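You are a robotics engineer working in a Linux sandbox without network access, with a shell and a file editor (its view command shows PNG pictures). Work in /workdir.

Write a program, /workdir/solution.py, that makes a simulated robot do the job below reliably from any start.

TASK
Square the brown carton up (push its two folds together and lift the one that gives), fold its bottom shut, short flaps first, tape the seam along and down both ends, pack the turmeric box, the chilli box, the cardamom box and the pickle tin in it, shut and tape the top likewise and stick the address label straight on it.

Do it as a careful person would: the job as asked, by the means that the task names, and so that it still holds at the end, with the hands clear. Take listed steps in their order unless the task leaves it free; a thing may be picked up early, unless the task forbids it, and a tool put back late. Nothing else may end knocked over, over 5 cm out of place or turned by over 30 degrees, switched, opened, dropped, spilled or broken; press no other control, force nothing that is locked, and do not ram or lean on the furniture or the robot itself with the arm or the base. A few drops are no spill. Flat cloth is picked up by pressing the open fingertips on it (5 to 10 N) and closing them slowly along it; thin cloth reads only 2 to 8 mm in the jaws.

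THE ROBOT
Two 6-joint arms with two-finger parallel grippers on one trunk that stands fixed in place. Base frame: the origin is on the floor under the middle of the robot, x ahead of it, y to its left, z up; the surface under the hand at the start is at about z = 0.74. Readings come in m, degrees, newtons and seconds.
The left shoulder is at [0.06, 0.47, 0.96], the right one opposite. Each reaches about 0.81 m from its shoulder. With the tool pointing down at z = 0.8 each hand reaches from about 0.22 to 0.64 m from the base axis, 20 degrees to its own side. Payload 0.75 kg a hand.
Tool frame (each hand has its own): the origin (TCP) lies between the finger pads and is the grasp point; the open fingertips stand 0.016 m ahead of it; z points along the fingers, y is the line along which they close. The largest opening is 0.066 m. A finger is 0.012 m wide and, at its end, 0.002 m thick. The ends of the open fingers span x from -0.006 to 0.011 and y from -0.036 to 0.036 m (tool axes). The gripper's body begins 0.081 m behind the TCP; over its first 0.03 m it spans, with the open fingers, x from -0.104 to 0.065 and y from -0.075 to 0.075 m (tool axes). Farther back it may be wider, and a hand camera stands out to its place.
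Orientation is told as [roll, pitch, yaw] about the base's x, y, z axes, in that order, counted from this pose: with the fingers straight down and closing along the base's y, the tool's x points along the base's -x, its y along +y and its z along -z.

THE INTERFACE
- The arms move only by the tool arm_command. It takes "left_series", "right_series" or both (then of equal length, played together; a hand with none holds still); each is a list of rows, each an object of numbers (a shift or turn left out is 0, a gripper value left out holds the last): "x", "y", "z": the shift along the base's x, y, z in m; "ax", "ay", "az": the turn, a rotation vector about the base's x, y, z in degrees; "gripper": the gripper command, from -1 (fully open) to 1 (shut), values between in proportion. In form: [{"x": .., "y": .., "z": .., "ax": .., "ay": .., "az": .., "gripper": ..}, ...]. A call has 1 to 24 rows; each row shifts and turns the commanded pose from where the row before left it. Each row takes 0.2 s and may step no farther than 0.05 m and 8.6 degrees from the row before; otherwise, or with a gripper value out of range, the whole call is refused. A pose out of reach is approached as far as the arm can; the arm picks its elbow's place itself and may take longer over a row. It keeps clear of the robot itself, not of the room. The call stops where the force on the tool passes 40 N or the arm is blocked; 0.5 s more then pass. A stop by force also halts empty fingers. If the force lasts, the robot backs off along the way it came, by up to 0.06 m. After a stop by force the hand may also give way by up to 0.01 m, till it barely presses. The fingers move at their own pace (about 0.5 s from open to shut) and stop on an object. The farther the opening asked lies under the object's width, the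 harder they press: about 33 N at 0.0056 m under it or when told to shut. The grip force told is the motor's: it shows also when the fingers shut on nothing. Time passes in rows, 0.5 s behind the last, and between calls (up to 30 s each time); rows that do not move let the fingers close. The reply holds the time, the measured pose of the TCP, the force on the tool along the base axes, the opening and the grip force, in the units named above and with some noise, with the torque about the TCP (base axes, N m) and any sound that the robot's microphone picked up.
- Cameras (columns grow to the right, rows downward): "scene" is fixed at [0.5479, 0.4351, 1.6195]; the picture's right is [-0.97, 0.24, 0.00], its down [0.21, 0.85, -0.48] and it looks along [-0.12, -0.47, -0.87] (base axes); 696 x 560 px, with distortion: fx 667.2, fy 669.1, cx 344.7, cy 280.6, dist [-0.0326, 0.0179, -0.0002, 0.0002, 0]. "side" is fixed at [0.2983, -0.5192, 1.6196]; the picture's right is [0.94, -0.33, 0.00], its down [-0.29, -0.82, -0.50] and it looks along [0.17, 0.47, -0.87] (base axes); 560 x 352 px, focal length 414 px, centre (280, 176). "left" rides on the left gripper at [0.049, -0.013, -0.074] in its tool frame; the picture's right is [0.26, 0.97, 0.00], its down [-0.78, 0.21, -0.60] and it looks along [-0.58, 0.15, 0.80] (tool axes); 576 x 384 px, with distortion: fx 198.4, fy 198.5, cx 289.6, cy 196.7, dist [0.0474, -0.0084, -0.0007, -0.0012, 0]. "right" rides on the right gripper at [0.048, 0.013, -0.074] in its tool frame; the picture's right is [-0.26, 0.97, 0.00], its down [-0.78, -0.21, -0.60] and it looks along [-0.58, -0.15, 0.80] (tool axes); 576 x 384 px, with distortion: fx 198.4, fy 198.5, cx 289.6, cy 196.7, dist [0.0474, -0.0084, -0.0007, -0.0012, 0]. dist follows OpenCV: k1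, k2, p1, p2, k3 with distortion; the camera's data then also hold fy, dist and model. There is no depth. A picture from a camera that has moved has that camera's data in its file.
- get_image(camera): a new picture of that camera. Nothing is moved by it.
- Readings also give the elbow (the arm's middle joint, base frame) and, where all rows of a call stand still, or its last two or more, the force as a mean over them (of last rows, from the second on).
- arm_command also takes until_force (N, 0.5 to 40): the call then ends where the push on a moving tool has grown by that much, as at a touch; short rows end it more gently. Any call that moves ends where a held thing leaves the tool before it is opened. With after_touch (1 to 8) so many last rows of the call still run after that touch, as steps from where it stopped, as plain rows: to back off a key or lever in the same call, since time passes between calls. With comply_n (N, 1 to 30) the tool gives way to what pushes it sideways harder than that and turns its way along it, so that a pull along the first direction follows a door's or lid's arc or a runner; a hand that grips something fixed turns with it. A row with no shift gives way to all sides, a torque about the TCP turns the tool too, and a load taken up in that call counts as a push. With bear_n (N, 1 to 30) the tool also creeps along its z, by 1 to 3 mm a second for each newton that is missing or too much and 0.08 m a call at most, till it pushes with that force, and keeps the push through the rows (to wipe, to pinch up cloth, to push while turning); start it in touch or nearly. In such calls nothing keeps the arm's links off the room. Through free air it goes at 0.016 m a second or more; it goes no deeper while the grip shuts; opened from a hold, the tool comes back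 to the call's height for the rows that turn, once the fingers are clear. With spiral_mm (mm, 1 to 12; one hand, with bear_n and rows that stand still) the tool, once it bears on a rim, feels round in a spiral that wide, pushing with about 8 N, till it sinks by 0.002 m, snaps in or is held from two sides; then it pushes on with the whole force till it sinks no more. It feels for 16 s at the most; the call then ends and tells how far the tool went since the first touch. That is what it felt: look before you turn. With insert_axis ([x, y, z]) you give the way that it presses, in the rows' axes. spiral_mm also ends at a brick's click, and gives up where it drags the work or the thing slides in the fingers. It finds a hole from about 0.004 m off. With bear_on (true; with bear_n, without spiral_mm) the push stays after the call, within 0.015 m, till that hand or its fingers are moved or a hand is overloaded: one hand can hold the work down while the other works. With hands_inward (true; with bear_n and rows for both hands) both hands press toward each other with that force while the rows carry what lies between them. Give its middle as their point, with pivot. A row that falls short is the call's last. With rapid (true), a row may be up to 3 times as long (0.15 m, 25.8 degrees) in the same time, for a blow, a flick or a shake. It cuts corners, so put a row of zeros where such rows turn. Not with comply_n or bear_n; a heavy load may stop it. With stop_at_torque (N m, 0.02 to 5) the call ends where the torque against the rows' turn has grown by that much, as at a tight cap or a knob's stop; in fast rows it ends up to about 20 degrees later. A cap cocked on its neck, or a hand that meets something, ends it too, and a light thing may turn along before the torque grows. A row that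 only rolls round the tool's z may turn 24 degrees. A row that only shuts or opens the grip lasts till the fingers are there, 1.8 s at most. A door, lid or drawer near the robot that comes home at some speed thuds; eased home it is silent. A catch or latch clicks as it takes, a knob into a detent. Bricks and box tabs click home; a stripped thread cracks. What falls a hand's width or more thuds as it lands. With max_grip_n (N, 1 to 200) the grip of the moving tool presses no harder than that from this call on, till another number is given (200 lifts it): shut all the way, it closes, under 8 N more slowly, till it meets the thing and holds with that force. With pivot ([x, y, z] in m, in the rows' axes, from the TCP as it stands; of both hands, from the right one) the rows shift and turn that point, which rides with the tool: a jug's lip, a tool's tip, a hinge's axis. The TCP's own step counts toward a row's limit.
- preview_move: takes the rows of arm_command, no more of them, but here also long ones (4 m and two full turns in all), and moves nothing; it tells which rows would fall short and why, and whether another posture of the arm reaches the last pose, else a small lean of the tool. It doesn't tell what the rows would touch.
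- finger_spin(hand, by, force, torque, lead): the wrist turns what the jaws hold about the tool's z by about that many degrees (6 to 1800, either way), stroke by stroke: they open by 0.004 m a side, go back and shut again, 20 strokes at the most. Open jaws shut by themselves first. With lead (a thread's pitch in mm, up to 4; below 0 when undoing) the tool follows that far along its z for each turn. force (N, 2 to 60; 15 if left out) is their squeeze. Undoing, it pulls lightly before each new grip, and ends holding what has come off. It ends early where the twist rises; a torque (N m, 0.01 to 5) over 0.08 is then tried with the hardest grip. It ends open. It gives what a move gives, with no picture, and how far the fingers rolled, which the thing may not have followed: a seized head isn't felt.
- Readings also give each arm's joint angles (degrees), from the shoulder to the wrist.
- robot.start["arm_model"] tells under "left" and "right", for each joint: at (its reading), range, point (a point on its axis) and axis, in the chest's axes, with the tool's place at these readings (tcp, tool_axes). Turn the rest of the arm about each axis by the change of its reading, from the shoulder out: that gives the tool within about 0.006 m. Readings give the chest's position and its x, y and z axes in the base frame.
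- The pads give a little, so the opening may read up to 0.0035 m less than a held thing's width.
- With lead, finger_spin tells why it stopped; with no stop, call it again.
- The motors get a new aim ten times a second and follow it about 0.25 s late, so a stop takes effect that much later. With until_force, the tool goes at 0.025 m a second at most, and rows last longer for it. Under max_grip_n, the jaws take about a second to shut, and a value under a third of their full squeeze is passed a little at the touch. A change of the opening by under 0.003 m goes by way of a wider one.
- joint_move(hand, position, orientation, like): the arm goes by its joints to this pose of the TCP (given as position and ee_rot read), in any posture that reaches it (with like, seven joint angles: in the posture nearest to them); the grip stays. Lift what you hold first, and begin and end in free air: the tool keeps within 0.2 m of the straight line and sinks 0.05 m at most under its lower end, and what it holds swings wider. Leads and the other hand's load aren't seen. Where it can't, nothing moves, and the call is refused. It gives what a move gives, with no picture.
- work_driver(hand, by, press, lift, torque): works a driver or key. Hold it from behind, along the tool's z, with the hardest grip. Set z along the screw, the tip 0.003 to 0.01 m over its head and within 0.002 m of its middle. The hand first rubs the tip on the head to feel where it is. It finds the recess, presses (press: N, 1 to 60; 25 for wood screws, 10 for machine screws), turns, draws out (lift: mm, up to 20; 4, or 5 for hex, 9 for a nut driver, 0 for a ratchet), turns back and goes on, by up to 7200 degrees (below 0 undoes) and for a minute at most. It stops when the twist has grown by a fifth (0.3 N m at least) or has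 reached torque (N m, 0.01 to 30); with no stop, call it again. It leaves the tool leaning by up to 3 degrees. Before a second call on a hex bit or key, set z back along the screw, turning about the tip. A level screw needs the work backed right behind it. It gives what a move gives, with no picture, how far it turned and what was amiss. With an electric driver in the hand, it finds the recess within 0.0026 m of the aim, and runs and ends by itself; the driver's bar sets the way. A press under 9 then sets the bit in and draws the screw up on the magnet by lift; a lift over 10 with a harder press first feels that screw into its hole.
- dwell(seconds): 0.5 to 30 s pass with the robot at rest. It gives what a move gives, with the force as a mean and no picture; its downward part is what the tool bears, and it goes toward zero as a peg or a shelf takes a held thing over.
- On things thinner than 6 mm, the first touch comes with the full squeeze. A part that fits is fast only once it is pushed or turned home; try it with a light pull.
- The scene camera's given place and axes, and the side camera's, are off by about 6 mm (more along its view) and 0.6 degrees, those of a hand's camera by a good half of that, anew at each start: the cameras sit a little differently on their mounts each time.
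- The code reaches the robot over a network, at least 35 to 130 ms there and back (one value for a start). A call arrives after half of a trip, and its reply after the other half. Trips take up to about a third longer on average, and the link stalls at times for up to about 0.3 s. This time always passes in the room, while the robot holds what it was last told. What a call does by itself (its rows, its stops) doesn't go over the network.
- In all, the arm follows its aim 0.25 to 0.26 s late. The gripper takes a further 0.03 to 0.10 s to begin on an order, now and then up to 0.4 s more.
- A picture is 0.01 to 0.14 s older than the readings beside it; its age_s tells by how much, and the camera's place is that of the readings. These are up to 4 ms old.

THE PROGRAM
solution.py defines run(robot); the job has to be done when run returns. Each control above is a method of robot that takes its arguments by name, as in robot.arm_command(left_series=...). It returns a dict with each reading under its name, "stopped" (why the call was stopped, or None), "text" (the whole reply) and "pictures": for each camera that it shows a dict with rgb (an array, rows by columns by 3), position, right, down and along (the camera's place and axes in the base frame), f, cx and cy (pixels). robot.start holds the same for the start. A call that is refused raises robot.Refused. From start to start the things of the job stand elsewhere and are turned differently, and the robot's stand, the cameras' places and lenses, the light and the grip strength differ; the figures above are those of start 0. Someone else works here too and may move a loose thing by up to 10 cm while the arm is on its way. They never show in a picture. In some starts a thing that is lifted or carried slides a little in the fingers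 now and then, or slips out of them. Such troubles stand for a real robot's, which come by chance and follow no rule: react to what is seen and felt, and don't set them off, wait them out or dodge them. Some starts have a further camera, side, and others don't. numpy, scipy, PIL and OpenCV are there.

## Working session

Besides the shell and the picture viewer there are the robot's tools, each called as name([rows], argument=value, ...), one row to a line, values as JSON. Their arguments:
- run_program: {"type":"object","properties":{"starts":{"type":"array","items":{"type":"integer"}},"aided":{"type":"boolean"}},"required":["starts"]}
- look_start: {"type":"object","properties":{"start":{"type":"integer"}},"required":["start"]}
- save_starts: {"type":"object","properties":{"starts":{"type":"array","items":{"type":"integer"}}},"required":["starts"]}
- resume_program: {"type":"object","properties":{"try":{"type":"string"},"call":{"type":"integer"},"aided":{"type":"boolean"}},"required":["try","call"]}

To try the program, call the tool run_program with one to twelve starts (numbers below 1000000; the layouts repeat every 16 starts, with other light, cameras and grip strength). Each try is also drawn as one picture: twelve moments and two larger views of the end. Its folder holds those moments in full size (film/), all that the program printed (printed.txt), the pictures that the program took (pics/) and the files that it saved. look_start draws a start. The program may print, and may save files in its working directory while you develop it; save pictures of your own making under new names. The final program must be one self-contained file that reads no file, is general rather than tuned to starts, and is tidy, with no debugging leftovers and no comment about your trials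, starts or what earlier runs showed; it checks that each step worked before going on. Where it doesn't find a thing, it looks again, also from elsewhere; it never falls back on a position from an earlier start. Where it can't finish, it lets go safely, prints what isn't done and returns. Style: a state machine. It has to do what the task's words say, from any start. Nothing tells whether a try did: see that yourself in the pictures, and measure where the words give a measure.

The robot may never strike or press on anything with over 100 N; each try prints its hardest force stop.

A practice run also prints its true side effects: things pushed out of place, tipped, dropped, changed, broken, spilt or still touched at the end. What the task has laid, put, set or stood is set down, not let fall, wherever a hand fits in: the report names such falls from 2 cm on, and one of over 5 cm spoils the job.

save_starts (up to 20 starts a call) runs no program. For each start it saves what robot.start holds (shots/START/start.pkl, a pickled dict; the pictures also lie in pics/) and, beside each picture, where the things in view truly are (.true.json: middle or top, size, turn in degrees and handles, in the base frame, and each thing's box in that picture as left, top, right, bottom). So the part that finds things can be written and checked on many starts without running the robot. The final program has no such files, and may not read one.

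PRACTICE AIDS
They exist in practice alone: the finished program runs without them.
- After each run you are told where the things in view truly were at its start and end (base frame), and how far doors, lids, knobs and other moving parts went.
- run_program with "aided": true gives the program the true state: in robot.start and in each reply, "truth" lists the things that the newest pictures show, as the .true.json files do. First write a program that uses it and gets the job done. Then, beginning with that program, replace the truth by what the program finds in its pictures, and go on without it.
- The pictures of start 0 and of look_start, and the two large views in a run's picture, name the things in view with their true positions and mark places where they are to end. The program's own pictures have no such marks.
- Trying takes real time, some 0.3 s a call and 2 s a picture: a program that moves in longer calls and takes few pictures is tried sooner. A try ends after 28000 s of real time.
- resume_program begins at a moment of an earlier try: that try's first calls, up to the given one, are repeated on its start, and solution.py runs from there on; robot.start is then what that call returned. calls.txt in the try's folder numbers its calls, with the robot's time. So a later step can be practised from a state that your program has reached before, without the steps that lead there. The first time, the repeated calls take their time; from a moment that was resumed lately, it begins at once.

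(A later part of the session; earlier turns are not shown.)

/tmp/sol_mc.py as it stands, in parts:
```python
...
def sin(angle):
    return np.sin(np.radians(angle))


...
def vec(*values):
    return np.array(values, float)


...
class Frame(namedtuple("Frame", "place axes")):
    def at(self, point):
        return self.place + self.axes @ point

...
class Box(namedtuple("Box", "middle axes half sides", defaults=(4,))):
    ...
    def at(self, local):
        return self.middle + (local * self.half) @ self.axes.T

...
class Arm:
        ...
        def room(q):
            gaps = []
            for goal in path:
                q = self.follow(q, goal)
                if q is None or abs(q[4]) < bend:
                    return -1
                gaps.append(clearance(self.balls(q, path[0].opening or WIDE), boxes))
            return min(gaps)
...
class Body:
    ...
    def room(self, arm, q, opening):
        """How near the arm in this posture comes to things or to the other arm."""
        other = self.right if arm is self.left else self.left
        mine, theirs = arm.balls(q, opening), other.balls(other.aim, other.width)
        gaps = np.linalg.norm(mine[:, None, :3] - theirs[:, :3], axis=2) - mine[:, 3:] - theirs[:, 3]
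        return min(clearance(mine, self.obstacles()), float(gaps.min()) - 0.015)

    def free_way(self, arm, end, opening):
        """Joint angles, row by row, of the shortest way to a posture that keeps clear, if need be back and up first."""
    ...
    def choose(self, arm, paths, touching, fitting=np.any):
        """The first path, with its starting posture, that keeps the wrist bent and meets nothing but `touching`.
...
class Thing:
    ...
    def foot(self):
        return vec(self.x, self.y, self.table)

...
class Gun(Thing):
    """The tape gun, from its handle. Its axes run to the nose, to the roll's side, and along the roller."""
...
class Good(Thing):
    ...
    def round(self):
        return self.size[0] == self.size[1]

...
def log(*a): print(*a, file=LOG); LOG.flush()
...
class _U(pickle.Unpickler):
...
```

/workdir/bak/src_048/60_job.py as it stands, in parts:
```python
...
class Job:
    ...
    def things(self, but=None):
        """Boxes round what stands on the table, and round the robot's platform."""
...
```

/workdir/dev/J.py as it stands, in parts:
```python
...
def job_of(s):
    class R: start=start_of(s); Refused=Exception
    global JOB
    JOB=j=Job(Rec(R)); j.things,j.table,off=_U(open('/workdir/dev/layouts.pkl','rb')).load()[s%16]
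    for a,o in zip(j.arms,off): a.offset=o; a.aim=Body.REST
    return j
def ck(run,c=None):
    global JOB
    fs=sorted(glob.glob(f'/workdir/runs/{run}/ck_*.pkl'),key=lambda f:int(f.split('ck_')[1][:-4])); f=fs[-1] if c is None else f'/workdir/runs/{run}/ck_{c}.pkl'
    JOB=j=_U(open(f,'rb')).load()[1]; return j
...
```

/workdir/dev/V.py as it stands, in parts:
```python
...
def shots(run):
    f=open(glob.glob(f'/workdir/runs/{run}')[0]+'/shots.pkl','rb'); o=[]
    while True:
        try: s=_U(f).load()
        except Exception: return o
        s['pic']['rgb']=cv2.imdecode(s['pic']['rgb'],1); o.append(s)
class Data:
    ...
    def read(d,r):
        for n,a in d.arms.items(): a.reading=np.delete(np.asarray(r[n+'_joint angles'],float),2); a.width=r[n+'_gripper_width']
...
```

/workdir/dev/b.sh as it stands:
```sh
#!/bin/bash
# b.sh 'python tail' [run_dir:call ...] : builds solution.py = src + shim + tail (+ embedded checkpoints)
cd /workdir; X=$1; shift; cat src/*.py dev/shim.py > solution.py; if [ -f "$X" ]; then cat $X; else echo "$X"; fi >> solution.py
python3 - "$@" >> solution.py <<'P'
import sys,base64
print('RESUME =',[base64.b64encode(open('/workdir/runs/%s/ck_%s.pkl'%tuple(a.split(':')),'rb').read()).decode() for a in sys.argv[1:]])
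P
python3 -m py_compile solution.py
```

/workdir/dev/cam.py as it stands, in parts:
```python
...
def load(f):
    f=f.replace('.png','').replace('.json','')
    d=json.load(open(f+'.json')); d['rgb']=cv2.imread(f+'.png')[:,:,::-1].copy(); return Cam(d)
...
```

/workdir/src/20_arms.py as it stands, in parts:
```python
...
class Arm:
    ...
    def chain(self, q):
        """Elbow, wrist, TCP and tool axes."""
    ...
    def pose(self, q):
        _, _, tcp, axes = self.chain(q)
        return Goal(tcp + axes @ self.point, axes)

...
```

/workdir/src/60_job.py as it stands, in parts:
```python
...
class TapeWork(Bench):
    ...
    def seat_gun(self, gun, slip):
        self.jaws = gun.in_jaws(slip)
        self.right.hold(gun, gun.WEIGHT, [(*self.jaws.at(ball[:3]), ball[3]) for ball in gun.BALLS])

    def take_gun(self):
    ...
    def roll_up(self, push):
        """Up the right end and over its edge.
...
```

```bash
cd /workdir; dev/b.sh /tmp/std.txt; cat > /tmp/a.py <<'E'
exec(open('/workdir/dev/J.py').read())
np.set_printoptions(precision=3,suppress=True,linewidth=150)
L=_U(open('/workdir/dev/layouts.pkl','rb')).load()
for s in range(16):
    th,t,off=L[s]; print(s,t, th['gun'].foot[:2],round(th['gun'].yaw))
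j=job_of(3); a=j.right
for q in j.HANGING:
    p=a.pose(q); print(q,a.chain(q)[2],a.chain(q)[3].T.round(2).tolist())
E
python3 /tmp/a.py; sed -n 1,160p src/20_arms.py
```

```text
0 Table(height=np.float64(0.7396913301198631), near=np.float64(0.2560000000000001), left=np.float64(0.43237916816855304)) [ 0.371 -0.539] 10
1 Table(height=np.float64(0.7388652825239599), near=np.float64(0.30000000000000016), left=np.float64(0.3328175426242413)) [ 0.51  -0.619] 9
2 Table(height=np.float64(0.739354050969264), near=np.float64(0.30000000000000016), left=np.float64(0.3293738500320545)) [ 0.417 -0.639] 10
3 Table(height=np.float64(0.7405135028566032), near=np.float64(0.24800000000000008), left=np.float64(0.4783148114176496)) [ 0.419 -0.519] 21
4 Table(height=np.float64(0.7390227624854318), near=np.float64(0.3480000000000002), left=np.float64(0.38154762091104)) [ 0.528 -0.657] 28
5 Table(height=np.float64(0.7398176180605073), near=np.float64(0.30000000000000016), left=np.float64(0.32920497222189626)) [ 0.414 -0.641] 10
6 Table(height=np.float64(0.7394870714186847), near=np.float64(0.29600000000000015), left=np.float64(0.4831779145017314)) [ 0.394 -0.499] 10
7 Table(height=np.float64(0.7391360072582439), near=np.float64(0.30400000000000016), left=np.float64(0.3313116291840339)) [ 0.479 -0.646] -3
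8 Table(height=np.float64(0.7416054823308346), near=np.float64(0.24400000000000008), left=np.float64(0.3268793289184838)) [ 0.49  -0.645] -2
9 Table(height=np.float64(0.7402580983178239), near=np.float64(0.2520000000000001), left=np.float64(0.28283205566695635)) [ 0.427 -0.698] 17
10 Table(height=np.float64(0.7417388900717938), near=np.float64(0.24800000000000008), left=np.float64(0.37670291552405094)) [ 0.414 -0.624] 21
11 Table(height=np.float64(0.7408236094200844), near=np.float64(0.24400000000000008), left=np.float64(0.4323144036767931)) [ 0.362 -0.537] 10
12 Table(height=np.float64(0.7367036470374984), near=np.float64(0.24000000000000007), left=np.float64(0.2765310276316836)) [ 0.358 -0.692] 10
13 Table(height=np.float64(0.7407149097629612), near=np.float64(0.30400000000000016), left=np.float64(0.4288603063032476)) [ 0.48  -0.602] 26
14 Table(height=np.float64(0.7404287452326731), near=np.float64(0.2520000000000001), left=np.float64(0.32786014228996085)) [ 0.381 -0.697] 27
15 Table(height=np.float64(0.740403041451031), near=np.float64(0.29600000000000015), left=np.float64(0.4306539921849883)) [ 0.416 -0.537] 4
[ 10.   6.  91. -88. 105.  97.] [ 0.425 -0.601  1.215] [[-0.0, 0.0, -1.0], [1.0, -0.09, -0.0], [-0.09, -1.0, -0.0]]
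[  0. -15. 112. -78. -30.  78.] [ 0.512 -0.372  1.228] [[-0.02, 0.03, -1.0], [-0.49, 0.87, 0.03], [0.87, 0.49, -0.0]]
# ---------------------------------------------------------------- arms

WIDE = 0.066
FINGERTIP = vec(0.002, 0, 0.016)
PLATFORM = Box(vec(0, 0, 0.6), np.eye(3), vec(0.17, 0.7, 0.23))


class Goal(namedtuple("Goal", "place axes opening push", defaults=(None, None, None, NONE))):
    """Where an arm's working point is to go and the force it is to exert there; what is left out stays as it is."""

    def shifted(self, shift):
        return self._replace(place=self.place + shift)

    def pushing(self, force):
        return self._replace(push=force)


class Arm:
    """Kinematics of one arm, and what it was last told.

    True joint angles are the readings plus `offset`. Moves are planned in true
    angles and sent as the poses that the robot would read there.
    """
    ELBOW, FOREARM, HAND = vec(0.05955, 0, 0.3), 0.3, 0.1997
    LOW = vec(-170, -99, 33, -169, -100, -169)
    HIGH = vec(170, 65, 165, 169, 121, 169)
    OFFSET_SPREAD = vec(1.3, 0.6, 0.6, 2.7, 2.7, 2.7)
    FRICTION = vec(0.15, 0.85, 0.45, 0.05, 0.15, 0.15)  # how far each joint trails its aim
    STIFFNESS = np.radians(vec(50, 250, 227, 78, 60, 12))  # N m per degree

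    def __init__(self, name):
        self.name = name
        self.sign = 1 if name == "right" else -1
        self.shoulder = vec(0.06, -0.47 * self.sign, 0.96)
        self.offset = np.zeros(6)
        self.trailing = np.zeros(6)
        self.point, self.push = FINGERTIP, NONE
        self.reading = self.width = self.aim = self.told = None
        self.hold(None)

    def hold(self, thing, weight=0.0, balls=()):
        """Note what the hand holds, with balls round it in tool axes."""
        self.held, self.weight, self.load = thing, weight, np.reshape(balls, (-1, 4))

    def chain(self, q):
        """Elbow, wrist, TCP and tool axes."""
        upper = about_z(self.sign * q[0]) @ about_y(q[1])
        fore = upper @ about_y(q[2])
        axes = fore @ about_z(self.sign * q[3]) @ about_y(q[4]) @ about_z(self.sign * q[5])
        elbow = self.shoulder + upper @ self.ELBOW
        wrist = elbow + fore[:, 2] * self.FOREARM
        return elbow, wrist, wrist + axes[:, 2] * self.HAND, axes

    def pose(self, q):
        _, _, tcp, axes = self.chain(q)
        return Goal(tcp + axes @ self.point, axes)

    def postures(self, goal):
        """The joint angles, within their limits, that reach the goal."""
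        wrist = goal.place - goal.axes @ (self.point + UP * self.HAND) - self.shoulder
        upper = norm(self.ELBOW)
        crook = np.degrees(np.arctan2(self.ELBOW[0], self.ELBOW[2]))
        c = (wrist @ wrist - upper ** 2 - self.FOREARM ** 2) / (2 * upper * self.FOREARM)
        if abs(c) > 1:
            return []
        bend = np.degrees(np.arccos(c))
        lift = np.degrees(np.arctan2(norm(wrist[:2]), wrist[2])
                          - np.arctan2(self.FOREARM * sin(bend), upper + self.FOREARM * c))
        m = (about_z(bearing(wrist)) @ about_y(lift + bend)).T @ goal.axes
        pitch = np.degrees(np.arccos(np.clip(m[2, 2], -1, 1)))
        found = [vec(self.sign * bearing(wrist), lift - crook, bend + crook, self.sign * bearing(s * m[:, 2]),
                     s * pitch, self.sign * bearing(s * vec(-m[2, 0], m[2, 1]))) for s in (1, -1)]
        return [q for q in found if np.all((q - self.offset > self.LOW) & (q - self.offset < self.HIGH))]

    def follow(self, q, goal):
        """The posture for a goal near the pose at q, or None."""
        found = [p for p in self.postures(goal) if np.abs(p - q).max() < 60]
        return found[0] if found else None

    def balls(self, q, opening):
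        """Balls round the fingers, hand, load and forearm."""
        elbow, wrist, tcp, axes = self.chain(q)
        hand = np.vstack([hand_balls(opening), self.load])
        hand[:, :3] = tcp + hand[:, :3] @ axes.T
        return np.vstack([hand, np.c_[np.linspace(wrist, elbow, 7), np.full(7, 0.035)]])

    def room_along(self, path, boxes, bend=18, fitting=np.any):
        """The least gap to the boxes at the path's goals, in the best posture; -1 where it is out of reach."""
        def room(q):
            gaps = []
            for goal in path:
                q = self.follow(q, goal)
                if q is None or abs(q[4]) < bend:
                    return -1
                gaps.append(clearance(self.balls(q, path[0].opening or WIDE), boxes))
            return min(gaps)
        return max(map(room, filter(fitting, self.postures(path[0]))), default=-1)

    def first_possible(self, paths, boxes=()):
        """The first of the paths that the arm can follow from where it is, clear of any boxes.

        The robot keeps off its platform by the angles that it reads, so there those count too.
        """
        def clear(q):
            return (clearance(self.balls(q, self.width), boxes) > 0.004
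                    and clearance(self.balls(q - self.offset, self.width), [PLATFORM]) > 0.011)
        for path in paths:
            rows = plan_lines({self: path}, {self: self.aim})
            if rows and (not boxes or all(clear(row[self][0]) for row in rows)):
                return path
        raise Trouble("the %s arm does not reach" % self.name)

    def strain(self, q):
        """How far the joints yield to the push and to the load's weight."""
        def work(angles):
            _, _, tcp, axes = self.chain(angles)
            return (tcp + axes @ self.point) @ self.push + (tcp + axes @ self.point * 0.4)[2] * self.weight
        return np.degrees([work(q + d) - work(q - d) for d in np.eye(6) / 2]) / self.STIFFNESS

    @property
    def goal(self):
        return self.pose(self.aim)._replace(push=self.push)

    @property
    def hand(self):
        return Frame(*self.chain(self.reading + self.offset)[2:])

    @property
    def now(self):
        return self.pose(self.reading + self.offset)

    def by(self, shift, opening=None):
        return Goal(self.goal.place + shift, None, opening)

    def back(self, distance, opening=None):
        return self.by(-self.goal.axes[:, 2] * distance, opening)

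    def settle(self):
        """Take the readings as what the arm is being told; right only where it presses on nothing."""
        self.push = NONE
        self.told = self.chain(self.reading + self.FRICTION * self.trailing + self.strain(self.reading))[2:]

    def row(self, q, opening, push=NONE):
        """The row of arm_command that takes the arm on to the true angles q."""
        before = self.aim + self.strain(self.aim)
        self.aim, self.push = q, push
        q = q + self.strain(q)
        self.trailing = np.clip(self.trailing + (q - before) / 0.15, -1, 1)
        tcp, axes = self.chain(q - self.offset + self.FRICTION * self.trailing)[2:]
        shift, twist = tcp - self.told[0], rotvec(axes @ self.told[1].T)
        shift *= 0.0499 / max(0.0499, norm(shift))
        twist *= 8.55 / max(8.55, norm(twist))
        self.told = self.told[0] + shift, turn(twist) @ self.told[1]
        row = dict(zip(("x", "y", "z", "ax", "ay", "az"), map(float, np.r_[shift, twist])))
        if opening is not None:
            row["gripper"] = float(np.clip(1 - 2 * opening / WIDE, -1, 1))
        return row


def hand_balls(opening):
```

```bash
cd /workdir; grep -n "==\|XX\|!!\|heard" runs/073_start67/log.txt | cut -c1-150 | tail -42; grep -n "==\|XX\|!!\|heard" runs/073_start66/log.txt | cut -c1-150 | tail -22
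```

```text
124:== fetch_gun call 250 t 361.2 cpu 56
136:== recover call 268 t 421.8 cpu 56
140:== place_carton call 292 t 442.8 cpu 85
151:== place_carton call 315 t 493.8 cpu 87
152:== shut call 315 t 493.8 cpu 87
158:== tape call 331 t 510.2 cpu 89
169:  heard 359 rip, rip
174:  heard 367 rip
176:  heard 368 rip, rip
181:  heard 377 rip, rip, rip
184:  heard 378 rip
189:  heard 386 rip
192:  heard 389 snap
195:  heard 396 thud
196:  !! arm_command 397 603.7 stopped in row 1 (right hand): the held thing left the tool; the commanded pose is now the measured one | 
197:  heard 397 thud
198:  XX Trouble('a move was stopped') ['tape:2184', 'put_gun_back:1801', 'correct:447', 'move:426']
199:== recover call 397 t 603.7 cpu 91
203:== check_tape call 421 t 628.5 cpu 108
215:== turn call 431 t 656.0 cpu 109
224:== check_turn call 451 t 688.0 cpu 110
240:== pack call 462 t 700.1 cpu 111
251:== pack call 480 t 726.2 cpu 112
265:== pack call 503 t 758.3 cpu 113
276:== pack call 521 t 781.4 cpu 114
291:== pack call 549 t 816.2 cpu 117
302:== pack call 566 t 837.1 cpu 118
316:== pack call 591 t 871.6 cpu 119
327:== pack call 609 t 895.9 cpu 120
340:== pack call 632 t 926.6 cpu 121
341:== place_carton call 632 t 926.6 cpu 121
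352:== place_carton call 656 t 951.6 cpu 124
353:== shut call 656 t 951.6 cpu 124
391:== tape call 724 t 1030.6 cpu 128
392:  XX Trouble('the tape gun was not found') ['tape:2176', 'take_gun:1773']
393:== recover call 724 t 1030.6 cpu 128
398:== place_carton call 750 t 1061.0 cpu 148
399:== shut call 750 t 1061.0 cpu 148
405:== tape call 763 t 1091.1 cpu 149
406:  XX Trouble('the tape gun was not found') ['tape:2176', 'take_gun:1773']
407:== recover call 763 t 1091.1 cpu 149
408:== END call 763 t 1091.1
36:== square_up call 73 t 112.0 cpu 14
48:== judge_opening call 94 t 149.6 cpu 15
49:== stand call 94 t 149.6 cpu 15
58:== place_carton call 113 t 181.6 cpu 18
59:== shut call 113 t 181.6 cpu 18
94:== tape call 177 t 260.3 cpu 22
101:  !! arm_command 195 289.6 stopped in row 16 (right hand): the held thing left the tool; the commanded pose is now the measured one | 
102:  XX Trouble('the right arm was stopped on its way') ['tape:2183', 'draw_tape:1963', 'tape_right_end:1911', 'reach_one:1292', 'reach:1283', 'appro
103:== recover call 195 t 289.6 cpu 23
108:== fetch_gun call 223 t 322.3 cpu 41
112:== recover call 231 t 352.2 cpu 41
116:== fetch_gun call 255 t 373.9 cpu 58
120:== recover call 262 t 402.4 cpu 59
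124:== fetch_gun call 286 t 423.9 cpu 76
128:== recover call 294 t 453.8 cpu 77
132:== fetch_gun call 318 t 475.6 cpu 94
133:  XX Trouble('the right arm has no way to the gun') ['fetch_gun:2189', 'tip_fallen_gun:1820', 'reach_one:1292', 'reach:1283', 'approach:540']
134:== recover call 318 t 475.6 cpu 94
137:== fetch_gun call 340 t 510.2 cpu 111
138:  XX Trouble('the right arm has no way to the gun') ['fetch_gun:2189', 'tip_fallen_gun:1820', 'reach_one:1292', 'reach:1283', 'approach:540']
139:== recover call 340 t 510.2 cpu 111
140:== END call 340 t 510.2
```

```bash
cd /workdir; for f in runs/0{54,57,59,60,64,68,72,73}_start*/log.txt; do awk -v f=$f '/^== /{s=$2; t=$6} /held thing left/{split(f,a,"/"); printf "%s %s +%.0fs call %s t %s row %s | ", a[2], s, $4-t, $3, $4, $8; getline; while ($1=="heard") getline; print substr($0,1,0) $0}' $f | sed "s/XX Trouble//; s/:[0-9]*'//g; s/'//g" | cut -c1-210; done; ls -d runs/0{54,57,59,60,64,68,72,73}_start* | wc -l
```

```text
057_start0 tape +81s call 350 t 584.6 row 1 |   (the right arm was stopped on its way) [tape, put_gun_back, swing]
060_start11 pack +18s call 270 t 453.5 row 9 |   (the right arm was stopped on its way) [pack, put_inside, reach_one, reach, approach, swing]
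060_start15 tape +91s call 196 t 316.1 row 2 |   (the right arm was stopped on its way) [tape, put_gun_back, swing]
060_start35 pack +17s call 369 t 599.0 row 4 |    m 369 lift_good:1301 | l (303 368 816) e(0 0 0) F[0 1 1] w0.0 q5=42 T0.01
060_start35 pack +17s call 421 t 686.9 row 4 |    m 421 lift_good:1301 | r (397 52 820) e(0 0 0) F[0 -1 1] w0.1 q5=36 T-0.02
064_start25 pack +16s call 420 t 647.0 row 4 |    m 420 lift_good:1343 | r (425 18 815) e(0 0 0) F[6 10 0] w0.0 q5=70 T0.00
068_start34 tape +17s call 189 t 280.9 row 9 |    m 189 take_gun:1770 | r (424 -628 865) e(0 0 0) F[3 0 1] w0.0 q5=90 T-0.13
073_start62 pack +19s call 362 t 532.1 row 9 |   (the right arm was stopped on its way) [pack, put_inside, reach_one, reach, approach, swing]
073_start64 tape +15s call 642 t 917.4 row 10 |    m 642 take_gun:1783 | r (406 -545 876) e(0 0 0) F[5 0 0] w0.0 q5=95 T-0.09
073_start66 tape +29s call 195 t 289.6 row 16 |   (the right arm was stopped on its way) [tape, draw_tape, tape_right_end, reach_one, reach, approach, swing]
073_start67 recover +16s call 222 t 325.2 row the |   !! arm_command 226 336.3 stopped in row 22 (right hand): the force on the tool passed its limit at 62 N (the readings are from after the stop); the commande
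073_start67 tape +94s call 397 t 603.7 row 1 |   (a move was stopped) [tape, put_gun_back, correct, move]
073_start70 pack +17s call 460 t 700.4 row 4 |    m 460 lift_good:1360 | r (409 45 812) e(0 0 0) F[7 9 0] w0.0 q5=73 T-0.01
94
```

```bash
cd /workdir; sed -n 92,124p runs/073_start67/log.txt | cut -c1-230; sed -n 190,197p runs/073_start67/log.txt | cut -c1-230; sed -n 388,398p runs/073_start67/calls.txt | cut -c1-200
```

```text
   m 173 fold_long_flaps:1706 | l (384 -114 953) e(1 4 6) F[5 -2 12] w66.2 q5=40 T0.12
   m 174 fold_long_flaps:1707 | r (423 -279 947) e(2 0 2) F[-6 0 13] w9.3 q5=108 T0.16
   m 175 fold_long_flaps:1708 | r (442 -319 940) e(2 1 -6) F[-8 0 2] w11.5 q5=112 T-0.13
   m 176 hold_long_flaps:1717 | l (376 -116 934) e(-6 3 4) F[4 -10 20] w64.4 q5=36 T0.02
  see 180 carton moved 2.8 Carton (413 -185) yaw 26.5 corner 91.2 flaps [89 91 90 89] sup 0.69 n 437 doubt (3 4) cpu 1.0  | true (332 -223 877) y-63.0 t90 bbf=90 fbf=90 lbf=90 lw=89 rbf=90
== tape call 180 t 271.0 cpu 26
   a 183 take_gun:1775 r (467 -500 834) e(2 1 2) [-2 24 102 -5 57 158] 11.0s
  see 186 gun moved 8.6 Gun (418 -515) yaw 13.4 sup 0.65 n 161 doubt (5 4) cpu 0.3  | true (506 -474 769) y14.0 t0
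   a 189 take_gun:1775 r (464 -507 833) e(0 -3 1) [-3 24 102 -4 57 164] 2.8s
   m 190 take_gun:1776 | r (463 -506 764) e(-2 -2 2) F[0 0 2] w50.4 q5=47 T0.06
   m 191 take_gun:1777 | r (463 -506 764) e(-2 -1 1) F[0 -1 4] w21.9 q5=47 T0.04
   m 192 take_gun:1783 | r (397 -551 996) e(7 -1 0) F[1 -1 -9] w21.9 q5=114 T0.09
  see_gun_in_hand 200 ('(192 28 -16)', '[-1 4 -1]', 'at', '(-176 -15 108)', 'sup 0.45', ' | true (333 -222 877) y-63.0 t90 bbf=90 fbf=90 lbf=90 lw=89 rbf=90') cpu 0.2
  heard 201 rip, snap
   a 203 tape_right_end:1911 r (491 -335 885) e(6 -7 0) [-18 40 118 -46 -73 101] 5.6s
  see 207 carton moved 1.6 Carton (413 -184) yaw 26.3 corner 90.9 flaps [89 90 91 90] sup 0.67 n 376 doubt (3 4) cpu 1.1  | true (332 -221 876) y-63.0 t90 bbf=90 fbf=90 lbf=90 lw=89 rbf=90
   a 210 tape_right_end:1911 r (486 -335 884) e(3 -8 -2) [-18 40 119 -46 -74 101] 3.6s
  XX Trouble('the tape gun does not sit in the jaws') ['tape:2183', 'draw_tape:1963', 'tape_right_end:1913', 'see_gun_in_hand:1863']
== recover call 214 t 308.8 cpu 28
   m 216 let_go:2276 | l (381 -116 941) e(-1 3 11) F[-3 3 -2] w65.9 q5=37 T0.01
   m 217 retreat:434 | l (360 -75 987) e(-1 2 5) F[6 -10 1] w65.9 q5=39 T-0.03
   m 219 retreat:434 | r (471 -323 970) e(-25 32 -15) F[2 0 -8] w20.6 q5=-64 T-0.08
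  heard 220 rip
  heard 221 thud
  !! joint_move 222 325.2 stopped (right hand): the held thing left the tool; the commanded pose is now the measured one | 
  !! arm_command 226 336.3 stopped in row 22 (right hand): the force on the tool passed its limit at 62 N (the readings are from after the stop); the commanded pose is now the m | 
   m 226 put_gun_back:1802 | r (466 -536 817) e(0 0 0) F[-7 0 3] w0.0 q5=58 T-0.05
  XX Trouble('a move was stopped') ['recover:2283', 'let_go:2269', 'put_gun_back:1802', 'move:426']
== recover call 226 t 336.3 cpu 29
   m 228 let_go:2276 | l (323 449 1157) e(-1 2 2) F[2 1 4] w65.9 q5=82 T0.08
   m 229 let_go:2276 | r (465 -535 800) e(-1 0 -1) F[-2 0 5] w20.2 q5=58 T0.09
   m 230 retreat:434 | r (476 -532 870) e(3 0 0) F[1 -1 -4] w20.2 q5=70 T0.07
== fetch_gun call 250 t 361.2 cpu 56
   m 386 tape_left_end:1955 | l (433 -96 935) e(-4 1 1) F[8 -9 24] w10.1 q5=65 T0.09 | r (349 -64 916) e(-1 0 4) F[-4 18 -9] w20.4 q5=-62 T0.60
   m 387 tape_left_end:1957 | r (352 -68 879) e(2 -4 4) F[-6 1 1] w20.9 q5=-64 T0.55
  heard 389 snap
   m 389 tape_left_end:1958 | r (314 -3 987) e(-8 8 4) F[2 2 -10] w19.9 q5=-55 T0.20
   m 390 draw_tape:1968 | l (461 -9 979) e(-3 2 0) F[13 -7 0] w10.1 q5=72 T-0.05
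  heard 396 thud
  !! arm_command 397 603.7 stopped in row 1 (right hand): the held thing left the tool; the commanded pose is now the measured one | 
  heard 397 thud
388 583.9 s arm_command
389 585.1 s arm_command
390 587.8 s arm_command
391 592.0 s arm_command
392 595.9 s arm_command
393 596.9 s arm_command
394 598.1 s joint_move
395 601.0 s arm_command
396 603.0 s arm_command
397 603.7 s arm_command
398 604.8 s dwell
```

```bash
cd /workdir; cat > /tmp/a.py <<'E'
exec(open('/workdir/dev/J.py').read())
np.set_printoptions(precision=0,suppress=True,linewidth=150)
for run,c in (('073_start67',180),('073_start66',177)):
    j=ck(run,c); a=j.right; b=j.body
    j.seat_gun(j.things.pop('gun'),np.zeros(6)); a.point=j.jaws.at(Gun.ROLLER); a.aim=j.HANGING[1]; a.width=.022
    path,q=b.choose(a,[j.roll_up(6.5)],'carton')
    way=b.free_way(a,q,.022); C=j.carton
    print(run,len(way))
    for i,p in enumerate(way):
        r=a.pose(p).place; ax=a.pose(p).axes
        print(i+1,p,'roller',1000*vec((r-C.foot)@C.along,(r-C.foot)@C.across,r[2]-C.rim),'room %.0f'%(1000*b.room(a,p,.022)),'z tilt %.0f lean %.0f'%(np.degrees(np.arcsin(ax[2,2])),np.degrees(np.arcsin(ax[2,1]))))
E
python3 /tmp/a.py; for f in runs/0{54,57,59,60,64,68,72,73}_start*/log.txt; do awk -v f=$f '/draw_tape.* l \(/{if(w!=""){split(f,a,"/"); sub("start","",a[2]); printf "%s:%s\n", w, a[2]; w=""}} / m .*(tape_left_end|draw_tape).* r \(/{n=split($0,b," "); w=b[n-2]}' $f; done | sort | head -24 | tr '\n' ' '
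```

```text
073_start67 16
1 [ -2. -12. 112. -76. -33.  81.] roller [-162.   -3.  104.] room 91 z tilt -1 lean 9
2 [ -3.  -9. 113. -74. -35.  85.] roller [-152.   -2.   92.] room 76 z tilt -2 lean 15
3 [ -5.  -6. 113. -72. -38.  88.] roller [-143.   -1.   83.] room 63 z tilt -3 lean 22
4 [ -6.  -3. 114. -70. -41.  91.] roller [-136.    0.   76.] room 53 z tilt -3 lean 29
5 [ -8.  -1. 114. -68. -43.  95.] roller [-131.    1.   73.] room 46 z tilt -4 lean 36
6 [ -9.   2. 115. -67. -46.  98.] roller [-127.    1.   71.] room 42 z tilt -3 lean 43
7 [-11.   5. 115. -65. -49. 101.] roller [-126.    2.   72.] room 41 z tilt -3 lean 50
8 [-12.   8. 116. -63. -51. 105.] roller [-127.    2.   74.] room 42 z tilt -3 lean 57
9 [-14.  11. 116. -61. -54. 108.] roller [-131.    2.   78.] room 46 z tilt -2 lean 64
10 [-16.  14. 116. -59. -57. 111.] roller [-138.    2.   82.] room 51 z tilt -2 lean 71
11 [-17.  17. 117. -57. -59. 115.] roller [-148.    1.   87.] room 59 z tilt -1 lean 77
12 [-19.  20. 117. -55. -62. 118.] roller [-160.   -0.   92.] room 68 z tilt 0 lean 84
13 [-19.  25. 117. -54. -65. 114.] roller [-162.    2.   60.] room 45 z tilt -0 lean 84
14 [-19.  30. 116. -52. -68. 110.] roller [-162.    2.   28.] room 26 z tilt -0 lean 84
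15 [-19.  36. 116. -50. -71. 106.] roller [-162.    2.   -5.] room 21 z tilt -0 lean 84
16 [-19.  41. 115. -49. -74. 102.] roller [-160.   -0.  -38.] room 19 z tilt 0 lean 84
073_start66 16
1 [ -2. -12. 112. -76. -33.  81.] roller [-156.   -5.  104.] room 89 z tilt -1 lean 9
2 [ -3.  -9. 113. -74. -35.  85.] roller [-147.   -3.   93.] room 74 z tilt -2 lean 15
3 [ -5.  -6. 113. -72. -38.  88.] roller [-138.   -2.   84.] room 62 z tilt -3 lean 22
4 [ -6.  -3. 114. -70. -41.  91.] roller [-132.   -1.   77.] room 52 z tilt -3 lean 29
5 [ -8.  -0. 114. -68. -43.  95.] roller [-126.    0.   74.] room 46 z tilt -3 lean 36
6 [-10.   3. 114. -66. -46.  98.] roller [-124.    1.   72.] room 43 z tilt -3 lean 43
7 [-11.   5. 115. -64. -48. 101.] roller [-123.    2.   73.] room 42 z tilt -3 lean 50
8 [-13.   8. 115. -63. -51. 105.] roller [-125.    3.   75.] room 43 z tilt -3 lean 57
9 [-14.  11. 116. -61. -54. 108.] roller [-130.    3.   78.] room 46 z tilt -2 lean 64
10 [-16.  14. 116. -59. -56. 111.] roller [-137.    3.   82.] room 51 z tilt -2 lean 71
11 [-18.  17. 116. -57. -59. 115.] roller [-147.    2.   87.] room 58 z tilt -1 lean 77
12 [-19.  20. 117. -55. -62. 118.] roller [-160.   -0.   92.] room 67 z tilt 0 lean 84
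13 [-19.  25. 116. -53. -65. 114.] roller [-162.    2.   60.] room 44 z tilt -0 lean 84
14 [-19.  31. 116. -52. -68. 110.] roller [-162.    2.   28.] room 26 z tilt -0 lean 84
15 [-19.  36. 115. -50. -71. 106.] roller [-162.    2.   -5.] room 21 z tilt -0 lean 84
16 [-19.  41. 115. -49. -74. 102.] roller [-160.   -0.  -38.] room 19 z tilt 0 lean 84
-10]:054_1 -10]:054_1 -10]:054_1 -10]:054_10 -10]:054_10 -10]:054_11 -10]:054_11 -10]:054_11 -10]:054_2 -10]:054_4 -10]:054_4 -10]:054_4 -10]:054_4 -10]:054_5 -10]:054_5 -10]:054_7 -11]:054_1 -11]:054_13 -11]:054_4 -11]:054_8 -8]:054_1 -9]:054_11 -9]:054_11 -9]:054_11 
```

```bash
cd /workdir; cat > /tmp/a.py <<'E'
import glob,re
for f in sorted(glob.glob('/workdir/runs/0[67][02348]_start*/log.txt')):
    if f.split('/')[3][:3] not in ('060','064','068','072','073'): continue
    T=open(f).read().split('\n== ')
    for s in T:
        if not s.startswith('tape call'): continue
        W=re.findall(r' m \d+ (\w+):\d+ .*r \(.*? w([\d.]+) q5',s)
        if not W: continue
        ws=[float(w) for n,w in W if n not in('put_gun_back',) and float(w)<35]
        pb=[float(w) for n,w in W if n=='put_gun_back']
        G=re.findall(r"see_gun_in_hand \d+ \('\((.*?)\)', '\[(.*?)\]'",s)
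        drop='left the tool' in s
        if len(ws)>2 and (drop or ws[0]-min(ws)>1.0 or any(abs(int(g[0].split()[0])-188)>9 for g in G)):
            print(f.split('/')[3].replace('start',''),s.split()[2],'w0',ws[0],'min',min(ws),'last',ws[-1],'pb',pb[:1],'DROP' if drop else '',' '.join('%s/%s'%(g[0].replace(' ',','),g[1].split()[1]) for g in G))
E
python3 /tmp/a.py
```

```text
060_15 148 w0 19.9 min 19.9 last 20.4 pb [] DROP 192,36,-21/3
060_38 533 w0 23.4 min 21.6 last 22.2 pb [22.1]  189,34,0/-3
064_16 284 w0 20.9 min 19.8 last 20.3 pb [18.3]  194,32,-9/-1
064_21 479 w0 21.1 min 19.9 last 19.9 pb [19.7]  191,33,-26/4
064_21 833 w0 21.3 min 19.7 last 20.1 pb [19.5]  193,32,-13/0
068_43 485 w0 21.6 min 20.1 last 20.1 pb [19.7]  196,34,-2/-1 195,31,1/-3 196,30,-9/0 194,30,-9/0 194,33,-5/-1
072_57 593 w0 21.7 min 20.2 last 20.5 pb [19.5]  195,28,25/-9 188,34,31/-14 191,25,25/-11 191,27,25/-11 190,31,27/-11
073_65 587 w0 21.0 min 19.5 last 20.2 pb [19.9]  195,32,-13/0 193,33,-14/0 196,31,-15/1 195,32,-15/1 194,34,-18/2
073_67 331 w0 20.1 min 19.9 last 19.9 pb [] DROP 194,28,-24/5 191,29,-24/4 194,26,-25/4 193,28,-29/5 190,33,-29/6
073_70 710 w0 21.9 min 19.4 last 19.4 pb [18.7]  194,34,5/-5 193,33,5/-5 196,31,-6/-2 195,32,-9/-1 193,33,-8/-2
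```

```bash
cd /workdir; cat > /tmp/a.py <<'E'
import glob,re
for f in sorted(glob.glob('/workdir/runs/0[67][02348]_start*/log.txt')):
    if f.split('/')[3][:3] not in ('060','064','068','072','073'): continue
    T=open(f).read().split('\n== '); o=[]
    for s in T:
        if not s.startswith('tape call'): continue
        W=re.findall(r' m \d+ (\w+):\d+ .*r \((.*?)\) e.*? w([\d.]+) q5',s)
        if len(W)<4: continue
        ws=[float(w) for n,p,w in W if n not in('put_gun_back',) and float(w)<35]
        G=re.findall(r"see_gun_in_hand \d+ \('\((.*?)\)', '\[(.*?)\]'",s)
        if not G: continue
        pb=[float(w) for n,p,w in W if n=='put_gun_back']
        o.append('%.1f>%.1f>%.1f d%s>%s%s'%(ws[0],ws[1],ws[-1],G[0][1].split()[1],G[-1][1].split()[1],' DROP' if 'left the tool' in s else ''))
    print(f.split('/')[3].replace('start','')[1:],' | '.join(o[:3]))
E
python3 /tmp/a.py | tail -48
```

```text
64_16 21.7>21.7>21.8 d-1>-1 | 20.9>20.9>20.3 d-1>-1 | 21.7>21.7>23.2 d2>2
64_17 21.6>21.6>21.8 d1>1 | 20.0>20.0>20.2 d3>3
64_18 21.6>21.6>21.7 d2>2 | 19.9>19.9>19.6 d-7>-7 | 20.3>19.6>19.7 d2>2
64_19 21.9>21.9>21.0 d5>5 | 21.7>21.7>21.8 d4>4
64_20 21.8>21.8>21.9 d-1>-1 | 21.7>21.7>21.5 d-1>-1 | 21.5>21.5>21.7 d0>0
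64_21 21.9>21.9>21.8 d2>2 | 21.7>21.7>20.8 d2>2 | 21.7>21.7>21.3 d3>3
64_22 21.8>21.8>21.8 d2>2 | 22.0>22.0>21.5 d3>3
64_23 21.7>21.7>21.7 d2>2 | 21.9>21.9>21.9 d0>0 | 21.5>21.5>21.8 d2>2
64_24 21.5>21.5>21.5 d2>2
64_25 21.9>21.9>21.5 d1>1 | 21.7>21.7>21.8 d-3>-3
64_26 21.8>21.8>21.7 d4>4 | 21.6>21.6>21.8 d3>3 | 21.4>21.4>21.7 d4>4
64_27 21.9>21.9>22.0 d-2>-2 | 19.9>19.9>20.3 d6>6
68_28 19.7>19.7>19.7 d5>5
68_29 21.9>21.5>21.9 d0>6 | 21.9>21.9>22.3 d2>11 | 19.6>19.7>20.1 d1>2
68_30 21.7>21.6>21.7 d3>2 | 21.9>21.8>22.0 d3>3
68_31 20.0>20.0>20.0 d2>6 | 21.6>21.6>21.7 d3>7 | 20.1>20.1>20.1 d2>5
68_32 21.7>21.7>21.7 d2>5 | 21.8>21.8>22.3 d4>5
68_33 21.7>21.7>22.1 d-1>4 | 21.8>21.8>21.1 d-2>-12 | 21.6>21.6>23.9 d-4>0
68_34 19.8>19.8>19.8 d5>6 | 19.6>19.6>19.6 d4>4
68_36 21.8>21.8>21.8 d0>1 | 21.8>21.8>22.4 d-1>-1
68_39 22.0>22.0>22.1 d1>5
68_43 21.7>21.7>21.7 d2>4 | 21.6>20.8>20.1 d-1>-1
68_56 21.5>21.5>21.5 d1>4 | 21.8>21.8>22.3 d-4>-4
68_58 21.7>21.7>23.1 d-8>0 | 21.6>21.6>23.4 d1>-7
72_47 22.3>22.0>21.9 d0>1 | 21.7>21.7>21.9 d2>2
72_48 21.5>21.5>21.5 d3>4 | 21.8>21.8>21.9 d4>7
72_49 21.5>21.5>21.8 d0>4 | 21.7>21.7>23.0 d2>4
72_50 21.8>21.8>21.8 d3>3
72_51 
72_52 21.8>21.8>21.8 d-1>1 | 21.6>21.6>23.3 d-1>2
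72_53 21.9>21.9>22.8 d1>4 | 20.5>20.4>20.8 d2>4 | 19.9>19.8>20.2 d3>5
72_54 21.7>21.7>21.7 d3>5
72_55 21.4>21.4>21.8 d0>3 | 21.8>21.8>22.4 d-1>4
72_57 21.8>21.8>22.2 d-1>1 | 21.7>20.6>20.5 d-9>-11
72_59 21.7>21.7>21.7 d4>3
72_61 21.8>21.8>21.7 d0>2 | 21.3>20.6>20.5 d-1>-1
73_60 20.1>19.6>19.6 d-13>-16 | 19.5>19.4>19.3 d-9>-5 | 19.8>19.7>19.9 d-4>-5
73_62 21.9>21.9>21.9 d4>3 | 21.6>21.6>21.8 d3>4
73_63 22.6>21.9>21.9 d0>2 | 21.9>21.9>22.5 d2>6
73_64 21.5>21.5>22.7 d-2>1 | 22.0>22.0>21.8 d15>8 | 21.6>21.6>22.7 d2>6
73_65 21.8>21.8>21.8 d-2>0 | 21.0>21.0>20.2 d0>2
73_66 
73_67 20.1>19.9>19.9 d5>6 DROP
73_70 21.7>21.7>21.6 d2>5 | 21.9>21.9>19.4 d-5>-2
73_72 21.6>21.4>21.7 d3>4 | 22.0>22.0>22.8 d-1>-1
73_74 21.9>21.9>22.9 d1>4
73_75 21.5>21.5>21.8 d4>4 | 21.9>21.9>22.9 d3>4
73_77 21.5>21.5>21.5 d0>-1 | 21.8>21.8>22.1 d0>1
```

```bash
cd /workdir; cat > /tmp/a.py <<'E'
import glob,re,numpy as np
R=[]
for f in sorted(glob.glob('/workdir/runs/0[67][02348]_start*/log.txt')):
    if f.split('/')[3][:3] not in ('060','064','068','072','073'): continue
    for s in open(f).read().split('\n== '):
        if not s.startswith('tape call'): continue
        W=re.findall(r' m \d+ take_gun:\d+ .*r \((.*?)\) e\((.*?)\) F\[(.*?)\] w([\d.]+) q5=(\S+) T(\S+)',s)
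        G=re.findall(r"see_gun_in_hand \d+ \('\((.*?)\)', '\[(.*?)\]'",s)
        S=re.findall(r"see \d+ gun moved \S+ Gun \((.*?)\) yaw (\S+) .*true \((.*?)\) y(\S+)",s)
        A=re.findall(r" a \d+ take_gun.*\[(.*?)\]",s)
        if len(W)<3 or not G or not S: continue
        g=np.array(G[0][0].split(),float); d=np.array(G[0][1].split(),float); p=np.array(W[1][0].split(),float); e=np.array(W[1][1].split(),float);F=np.array(W[1][2].split(),float)
        gp=np.array(S[-1][0].split(),float); y=float(S[-1][1]); q=np.array(A[-1].split(),float)
        R.append([float(W[1][3]),g[0],g[2]+7+190*np.sin(np.radians(d[1])),d[0],d[2],*e,*F,float(W[1][5]),*gp,y,y-float(S[-1][3]),q[5],q[4],int(f.split('start')[1].split('/')[0])])
R=np.array(R); np.set_printoptions(precision=1,suppress=True,linewidth=200)
print('w x dz d0 d2 e3 F3 T gx gy yaw yawerr q6 q5')
lo=R[:,0]<20.8
print(R[~lo].mean(0),'\n',R[~lo].std(0),(~lo).sum()); print(R[lo])
E
python3 /tmp/a.py
```

```text
w x dz d0 d2 e3 F3 T gx gy yaw yawerr q6 q5
[  21.7  191.    -0.5   -0.4    0.1   -2.5    0.6   -0.9    0.4   -0.1    4.4   -0.   438.5 -607.1   12.8    0.3  153.5   63.6   40.4] 
 [ 0.3  2.1  4.1  0.5  0.6  1.3  1.3  1.6  3.2  1.4  1.   0.1 55.3 58.9  9.1  0.6 12.1  8.2 19.7] 107
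[[  19.9  192.    -4.1    0.     1.    -4.    -2.    -4.     0.     1.     5.    -0.   417.  -537.     4.1    0.1  167.    57.    15. ]
 [  20.2  189.    -3.4    0.     1.    -2.     2.    -2.    -1.    -1.     4.    -0.   357.  -691.     9.7   -0.3  141.    55.    44. ]
 [  20.   189.    -4.7    0.     1.    -2.     2.    -2.     4.    -2.     5.     0.1  352.  -680.     7.     0.   145.    54.    44. ]
 [  20.1  195.     6.6    0.    -3.    -3.    -2.    -3.     4.     0.     5.     0.   474.  -608.    25.3    0.3  142.    66.    45. ]
 [  19.9  193.     6.6   -1.    -2.    -3.     0.    -3.    -4.     1.     3.     0.   469.  -611.    24.8   -0.2  142.    65.    45. ]
 [  19.9  197.     2.7   -1.    -2.    -4.    -3.    -4.     4.    -2.     6.    -0.2  462.  -613.    24.3    0.3  142.    65.    45. ]
 [  20.   192.    -2.1    0.     1.    -5.     1.    -4.     4.    -1.     3.     0.   505.  -618.     7.8    0.8  160.    74.    17. ]
 [  19.9  194.    -1.2   -1.    -1.    -3.     0.    -3.     2.     0.     4.     0.1  417.  -635.     9.     0.   151.    60.    18. ]
 [  20.3  193.     0.6   -1.     0.    -1.     2.    -3.     1.    -1.     3.     0.1  415.  -634.     9.6    0.6  150.    61.    18. ]
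 [  20.   191.     0.3    0.    -1.    -4.     2.    -5.    -1.     1.     2.     0.   412.  -622.    18.8   -0.2  146.    58.    26. ]
 [  19.9  193.    -1.1   -1.    -1.    -4.     0.    -4.     3.     0.     4.    -0.   356.  -541.     6.5    0.5  167.    51.    27. ]
 [  19.7  189.    -1.4    0.     0.    -2.     3.    -2.     0.     1.     3.     0.1  358.  -689.     9.9   -0.1  142.    54.    28. ]
 [  19.6  192.     0.3   -2.     0.    -1.     0.    -3.    -3.     1.     2.    -0.1  476.  -601.    23.2    0.2  145.    67.    29. ]
 [  20.   193.    -8.4    0.     0.    -5.    -1.    -3.     0.     0.     4.     0.   415.  -538.     4.     0.   167.    57.    31. ]
 [  20.1  191.    -6.4    0.     0.    -4.     0.    -4.     1.     1.     6.     0.1  414.  -547.     6.8    0.8  167.    58.    31. ]
 [  20.2  191.    -7.4    0.     0.    -4.    -1.    -3.     2.     1.     5.    -0.1  412.  -549.     7.     1.   167.    57.    31. ]
 [  19.8  191.    -7.4    0.     0.    -5.    -2.    -3.     2.     0.     3.    -0.   395.  -647.    12.1    0.1  146.    59.    34. ]
 [  19.6  190.    -4.7    0.     0.    -3.    -1.    -4.    -4.     0.     4.     0.   415.  -635.     9.3    0.3  151.    61.    34. ]
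 [  20.5  189.    -5.4   -1.     0.    -2.     1.    -4.     2.    -2.     5.    -0.   410.  -636.     8.2   -0.8  156.    59.    53. ]
 [  19.9  191.    -3.1   -1.    -1.    -2.     0.    -4.     2.     0.     5.    -0.1  406.  -640.     8.     0.   154.    59.    53. ]
 [  20.1  191.    -2.7   -1.    -1.    -5.     1.    -2.     3.    -2.     5.     0.1  358.  -690.    10.3    0.3  141.    54.    60. ]
 [  19.5  192.    -1.7   -1.     0.    -3.    -2.    -2.     0.     0.     5.     0.   358.  -687.     9.3    0.3  142.    54.    60. ]
 [  19.8  194.    -0.3   -1.    -1.    -3.     2.    -3.     2.    -2.     6.    -0.1  357.  -687.     9.1    0.1  143.    54.    60. ]
 [  20.1  194.    -0.4   -1.    -1.    -4.    -2.    -3.     2.    -1.     5.    -0.   409.  -518.    14.5   -0.5  163.    56.    67. ]]
```

```bash
cd /workdir; for r in 057_start0:350 068_start34:189 073_start64:642 073_start66:195 060_start15:196; do f=runs/${r%:*}/log.txt; n=$(grep -n "!! arm_command ${r#*:} " $f | cut -d: -f1); echo $r; head -$n $f | tac | sed '/^== /q' | tac | grep " r (" | grep " m " | sed 's/.* m \([0-9]*\) \([a-z_]*\).*| r /\1 \2 /' | cut -c1-100; done
```

```text
057_start0:350
316 take_gun (414 -519 763) e(0 1 2) F[0 0 3] w50.2 q5=43 T-0.09
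317 take_gun (415 -518 763) e(0 2 1) F[1 -1 3] w22.6 q5=43 T0.16
318 take_gun (395 -549 996) e(5 1 1) F[-1 0 -10] w21.6 q5=116 T0.20
333 draw_tape (488 -298 951) e(3 1 -2) F[8 -1 -12] w21.6 q5=-62 T-0.43
334 draw_tape (487 -296 959) e(6 -5 5) F[10 1 -3] w21.6 q5=-30 T0.10
335 draw_tape (479 -282 942) e(8 -8 1) F[6 -1 7] w21.6 q5=-30 T0.43
336 draw_tape (432 -210 941) e(3 -10 1) F[5 2 3] w21.6 q5=-25 T0.18
340 draw_tape (384 -117 942) e(7 -8 1) F[-1 -7 4] w21.6 q5=-31 T0.15
342 draw_tape (392 -109 914) e(38 -39 33) F[0 3 5] w23.2 q5=-61 T-1.19
344 draw_tape (333 -28 981) e(8 -10 -2) F[0 0 -10] w22.0 q5=-45 T0.27
068_start34:189
187 take_gun (462 -627 761) e(-3 2 0) F[1 -1 2] w50.1 q5=51 T-0.07
188 take_gun (462 -627 761) e(-3 2 0) F[4 -2 5] w21.5 q5=51 T-0.01
073_start64:642
640 take_gun (433 -532 765) e(-1 1 3) F[3 -1 3] w50.0 q5=45 T-0.04
641 take_gun (432 -531 764) e(-2 1 2) F[-3 0 3] w21.9 q5=45 T0.11
073_start66:195
184 take_gun (464 -627 761) e(-2 1 0) F[1 -2 2] w49.6 q5=51 T-0.06
185 take_gun (464 -628 760) e(-2 1 -1) F[0 -1 4] w21.7 q5=51 T-0.03
186 take_gun (394 -629 995) e(4 0 -1) F[0 -1 -9] w21.7 q5=115 T0.15
060_start15:196
156 take_gun (461 -535 760) e(-2 -1 -2) F[1 0 4] w50.7 q5=46 T-0.00
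157 take_gun (460 -536 758) e(-4 -2 -4) F[0 1 5] w19.9 q5=46 T-0.01
158 take_gun (392 -550 995) e(2 0 -2) F[0 0 -9] w19.9 q5=114 T0.10
173 draw_tape (478 -303 953) e(-1 0 -1) F[7 -2 -11] w19.9 q5=-67 T-0.44
174 draw_tape (473 -292 958) e(4 -8 3) F[8 1 -4] w19.9 q5=-28 T0.16
177 draw_tape (468 -280 943) e(1 1 1) F[4 0 10] w19.9 q5=-32 T-0.03
178 draw_tape (427 -204 942) e(1 -1 -1) F[0 -6 9] w19.9 q5=-32 T-0.10
183 draw_tape (373 -101 942) e(1 1 -1) F[-1 -5 9] w20.4 q5=-43 T-0.14
184 draw_tape (352 -64 910) e(4 -5 -3) F[0 -10 0] w20.4 q5=-62 T0.48
187 draw_tape (358 -74 912) e(4 -3 -1) F[-3 17 -10] w20.4 q5=-64 T0.32
188 draw_tape (360 -75 882) e(5 -4 1) F[-5 1 1] w20.4 q5=-65 T0.30
190 draw_tape (323 -8 985) e(-4 11 2) F[1 1 -9] w20.4 q5=-52 T0.20
```

```bash
cd /workdir; grep -n "does not sit\|out of reach" -B7 runs/073_start70/log.txt | cut -c1-170; cat > /tmp/a.py <<'E'
exec(open('/workdir/dev/J.py').read())
import inspect
o=[]
for run,cs in (('073_start67',(200,207,214)),):
    for c in cs:
        S=[s for s in shots(run) if c-3<=s['call']<=c and s['camera']=='right']; o.append(S[-1]['pic']['rgb'])
cv2.imwrite('/workdir/v/a.png',cv2.resize(np.hstack(o),None,fx=.8,fy=.8)[...,::-1])
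E
python3 /tmp/a.py
```

```text
97-== tape call 181 t 277.2 cpu 23
98-   a 184 take_gun:1775 r (441 -489 831) e(0 0 0) [-3 21 108 -1 56 167] 11.8s
99-  see 187 gun moved 1.2 Gun (394 -498) yaw 10.2 sup 0.61 n 175 doubt (5 3) cpu 0.3  | true (481 -470 769) y9.0 t0
100-   m 188 take_gun:1776 | r (440 -488 762) e(-1 1 1) F[1 0 2] w50.3 q5=45 T0.06
101-   m 189 take_gun:1777 | r (441 -489 762) e(0 0 1) F[3 0 6] w21.7 q5=44 T-0.02
102-   m 190 take_gun:1783 | r (395 -550 995) e(5 0 1) F[0 -1 -10] w21.7 q5=115 T0.13
103-  see_gun_in_hand 198 ('(198 35 -45)', '[0 17 0]', 'at', '(-171 -43 102)', 'sup 0.58', ' | true (334 -228 877) y-64.0 t90 bbf=90 fbf=90 lbf=90 lw=88 rbf=94') cpu 0.1
104:  XX Trouble("the tape gun's place is out of reach") ['tape:2181', 'put_gun_back:1798']
--
362-  see 643 carton moved 3.2 Carton (437 -142) yaw 26.5 corner 92.6 flaps [89 91 90 91] sup 0.73 n 380 doubt (3 4) cpu 1.1  | true (515 -107 792) y-64.0 t90 btf=90 fbf=
363-== tape call 643 t 949.1 cpu 78
364-   a 647 take_gun:1775 r (440 -534 830) e(-1 0 -1) [-10 22 107 -1 56 161] 11.8s
365-  see 650 gun moved 1.0 Gun (394 -543) yaw 9.6 sup 0.68 n 167 doubt (5 3) cpu 0.3  | true (481 -515 769) y8.0 t0
366-   m 651 take_gun:1776 | r (437 -533 759) e(-4 1 -3) F[1 -2 2] w50.7 q5=45 T-0.07
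367-   m 652 take_gun:1777 | r (438 -533 758) e(-4 1 -3) F[0 -1 5] w21.6 q5=45 T-0.14
368-   m 653 take_gun:1783 | r (392 -549 992) e(2 1 -2) F[0 0 -9] w20.6 q5=115 T0.15
369:  XX Trouble('the tape gun does not sit in the jaws') ['tape:2177', 'see_gun_in_hand:1863']
```

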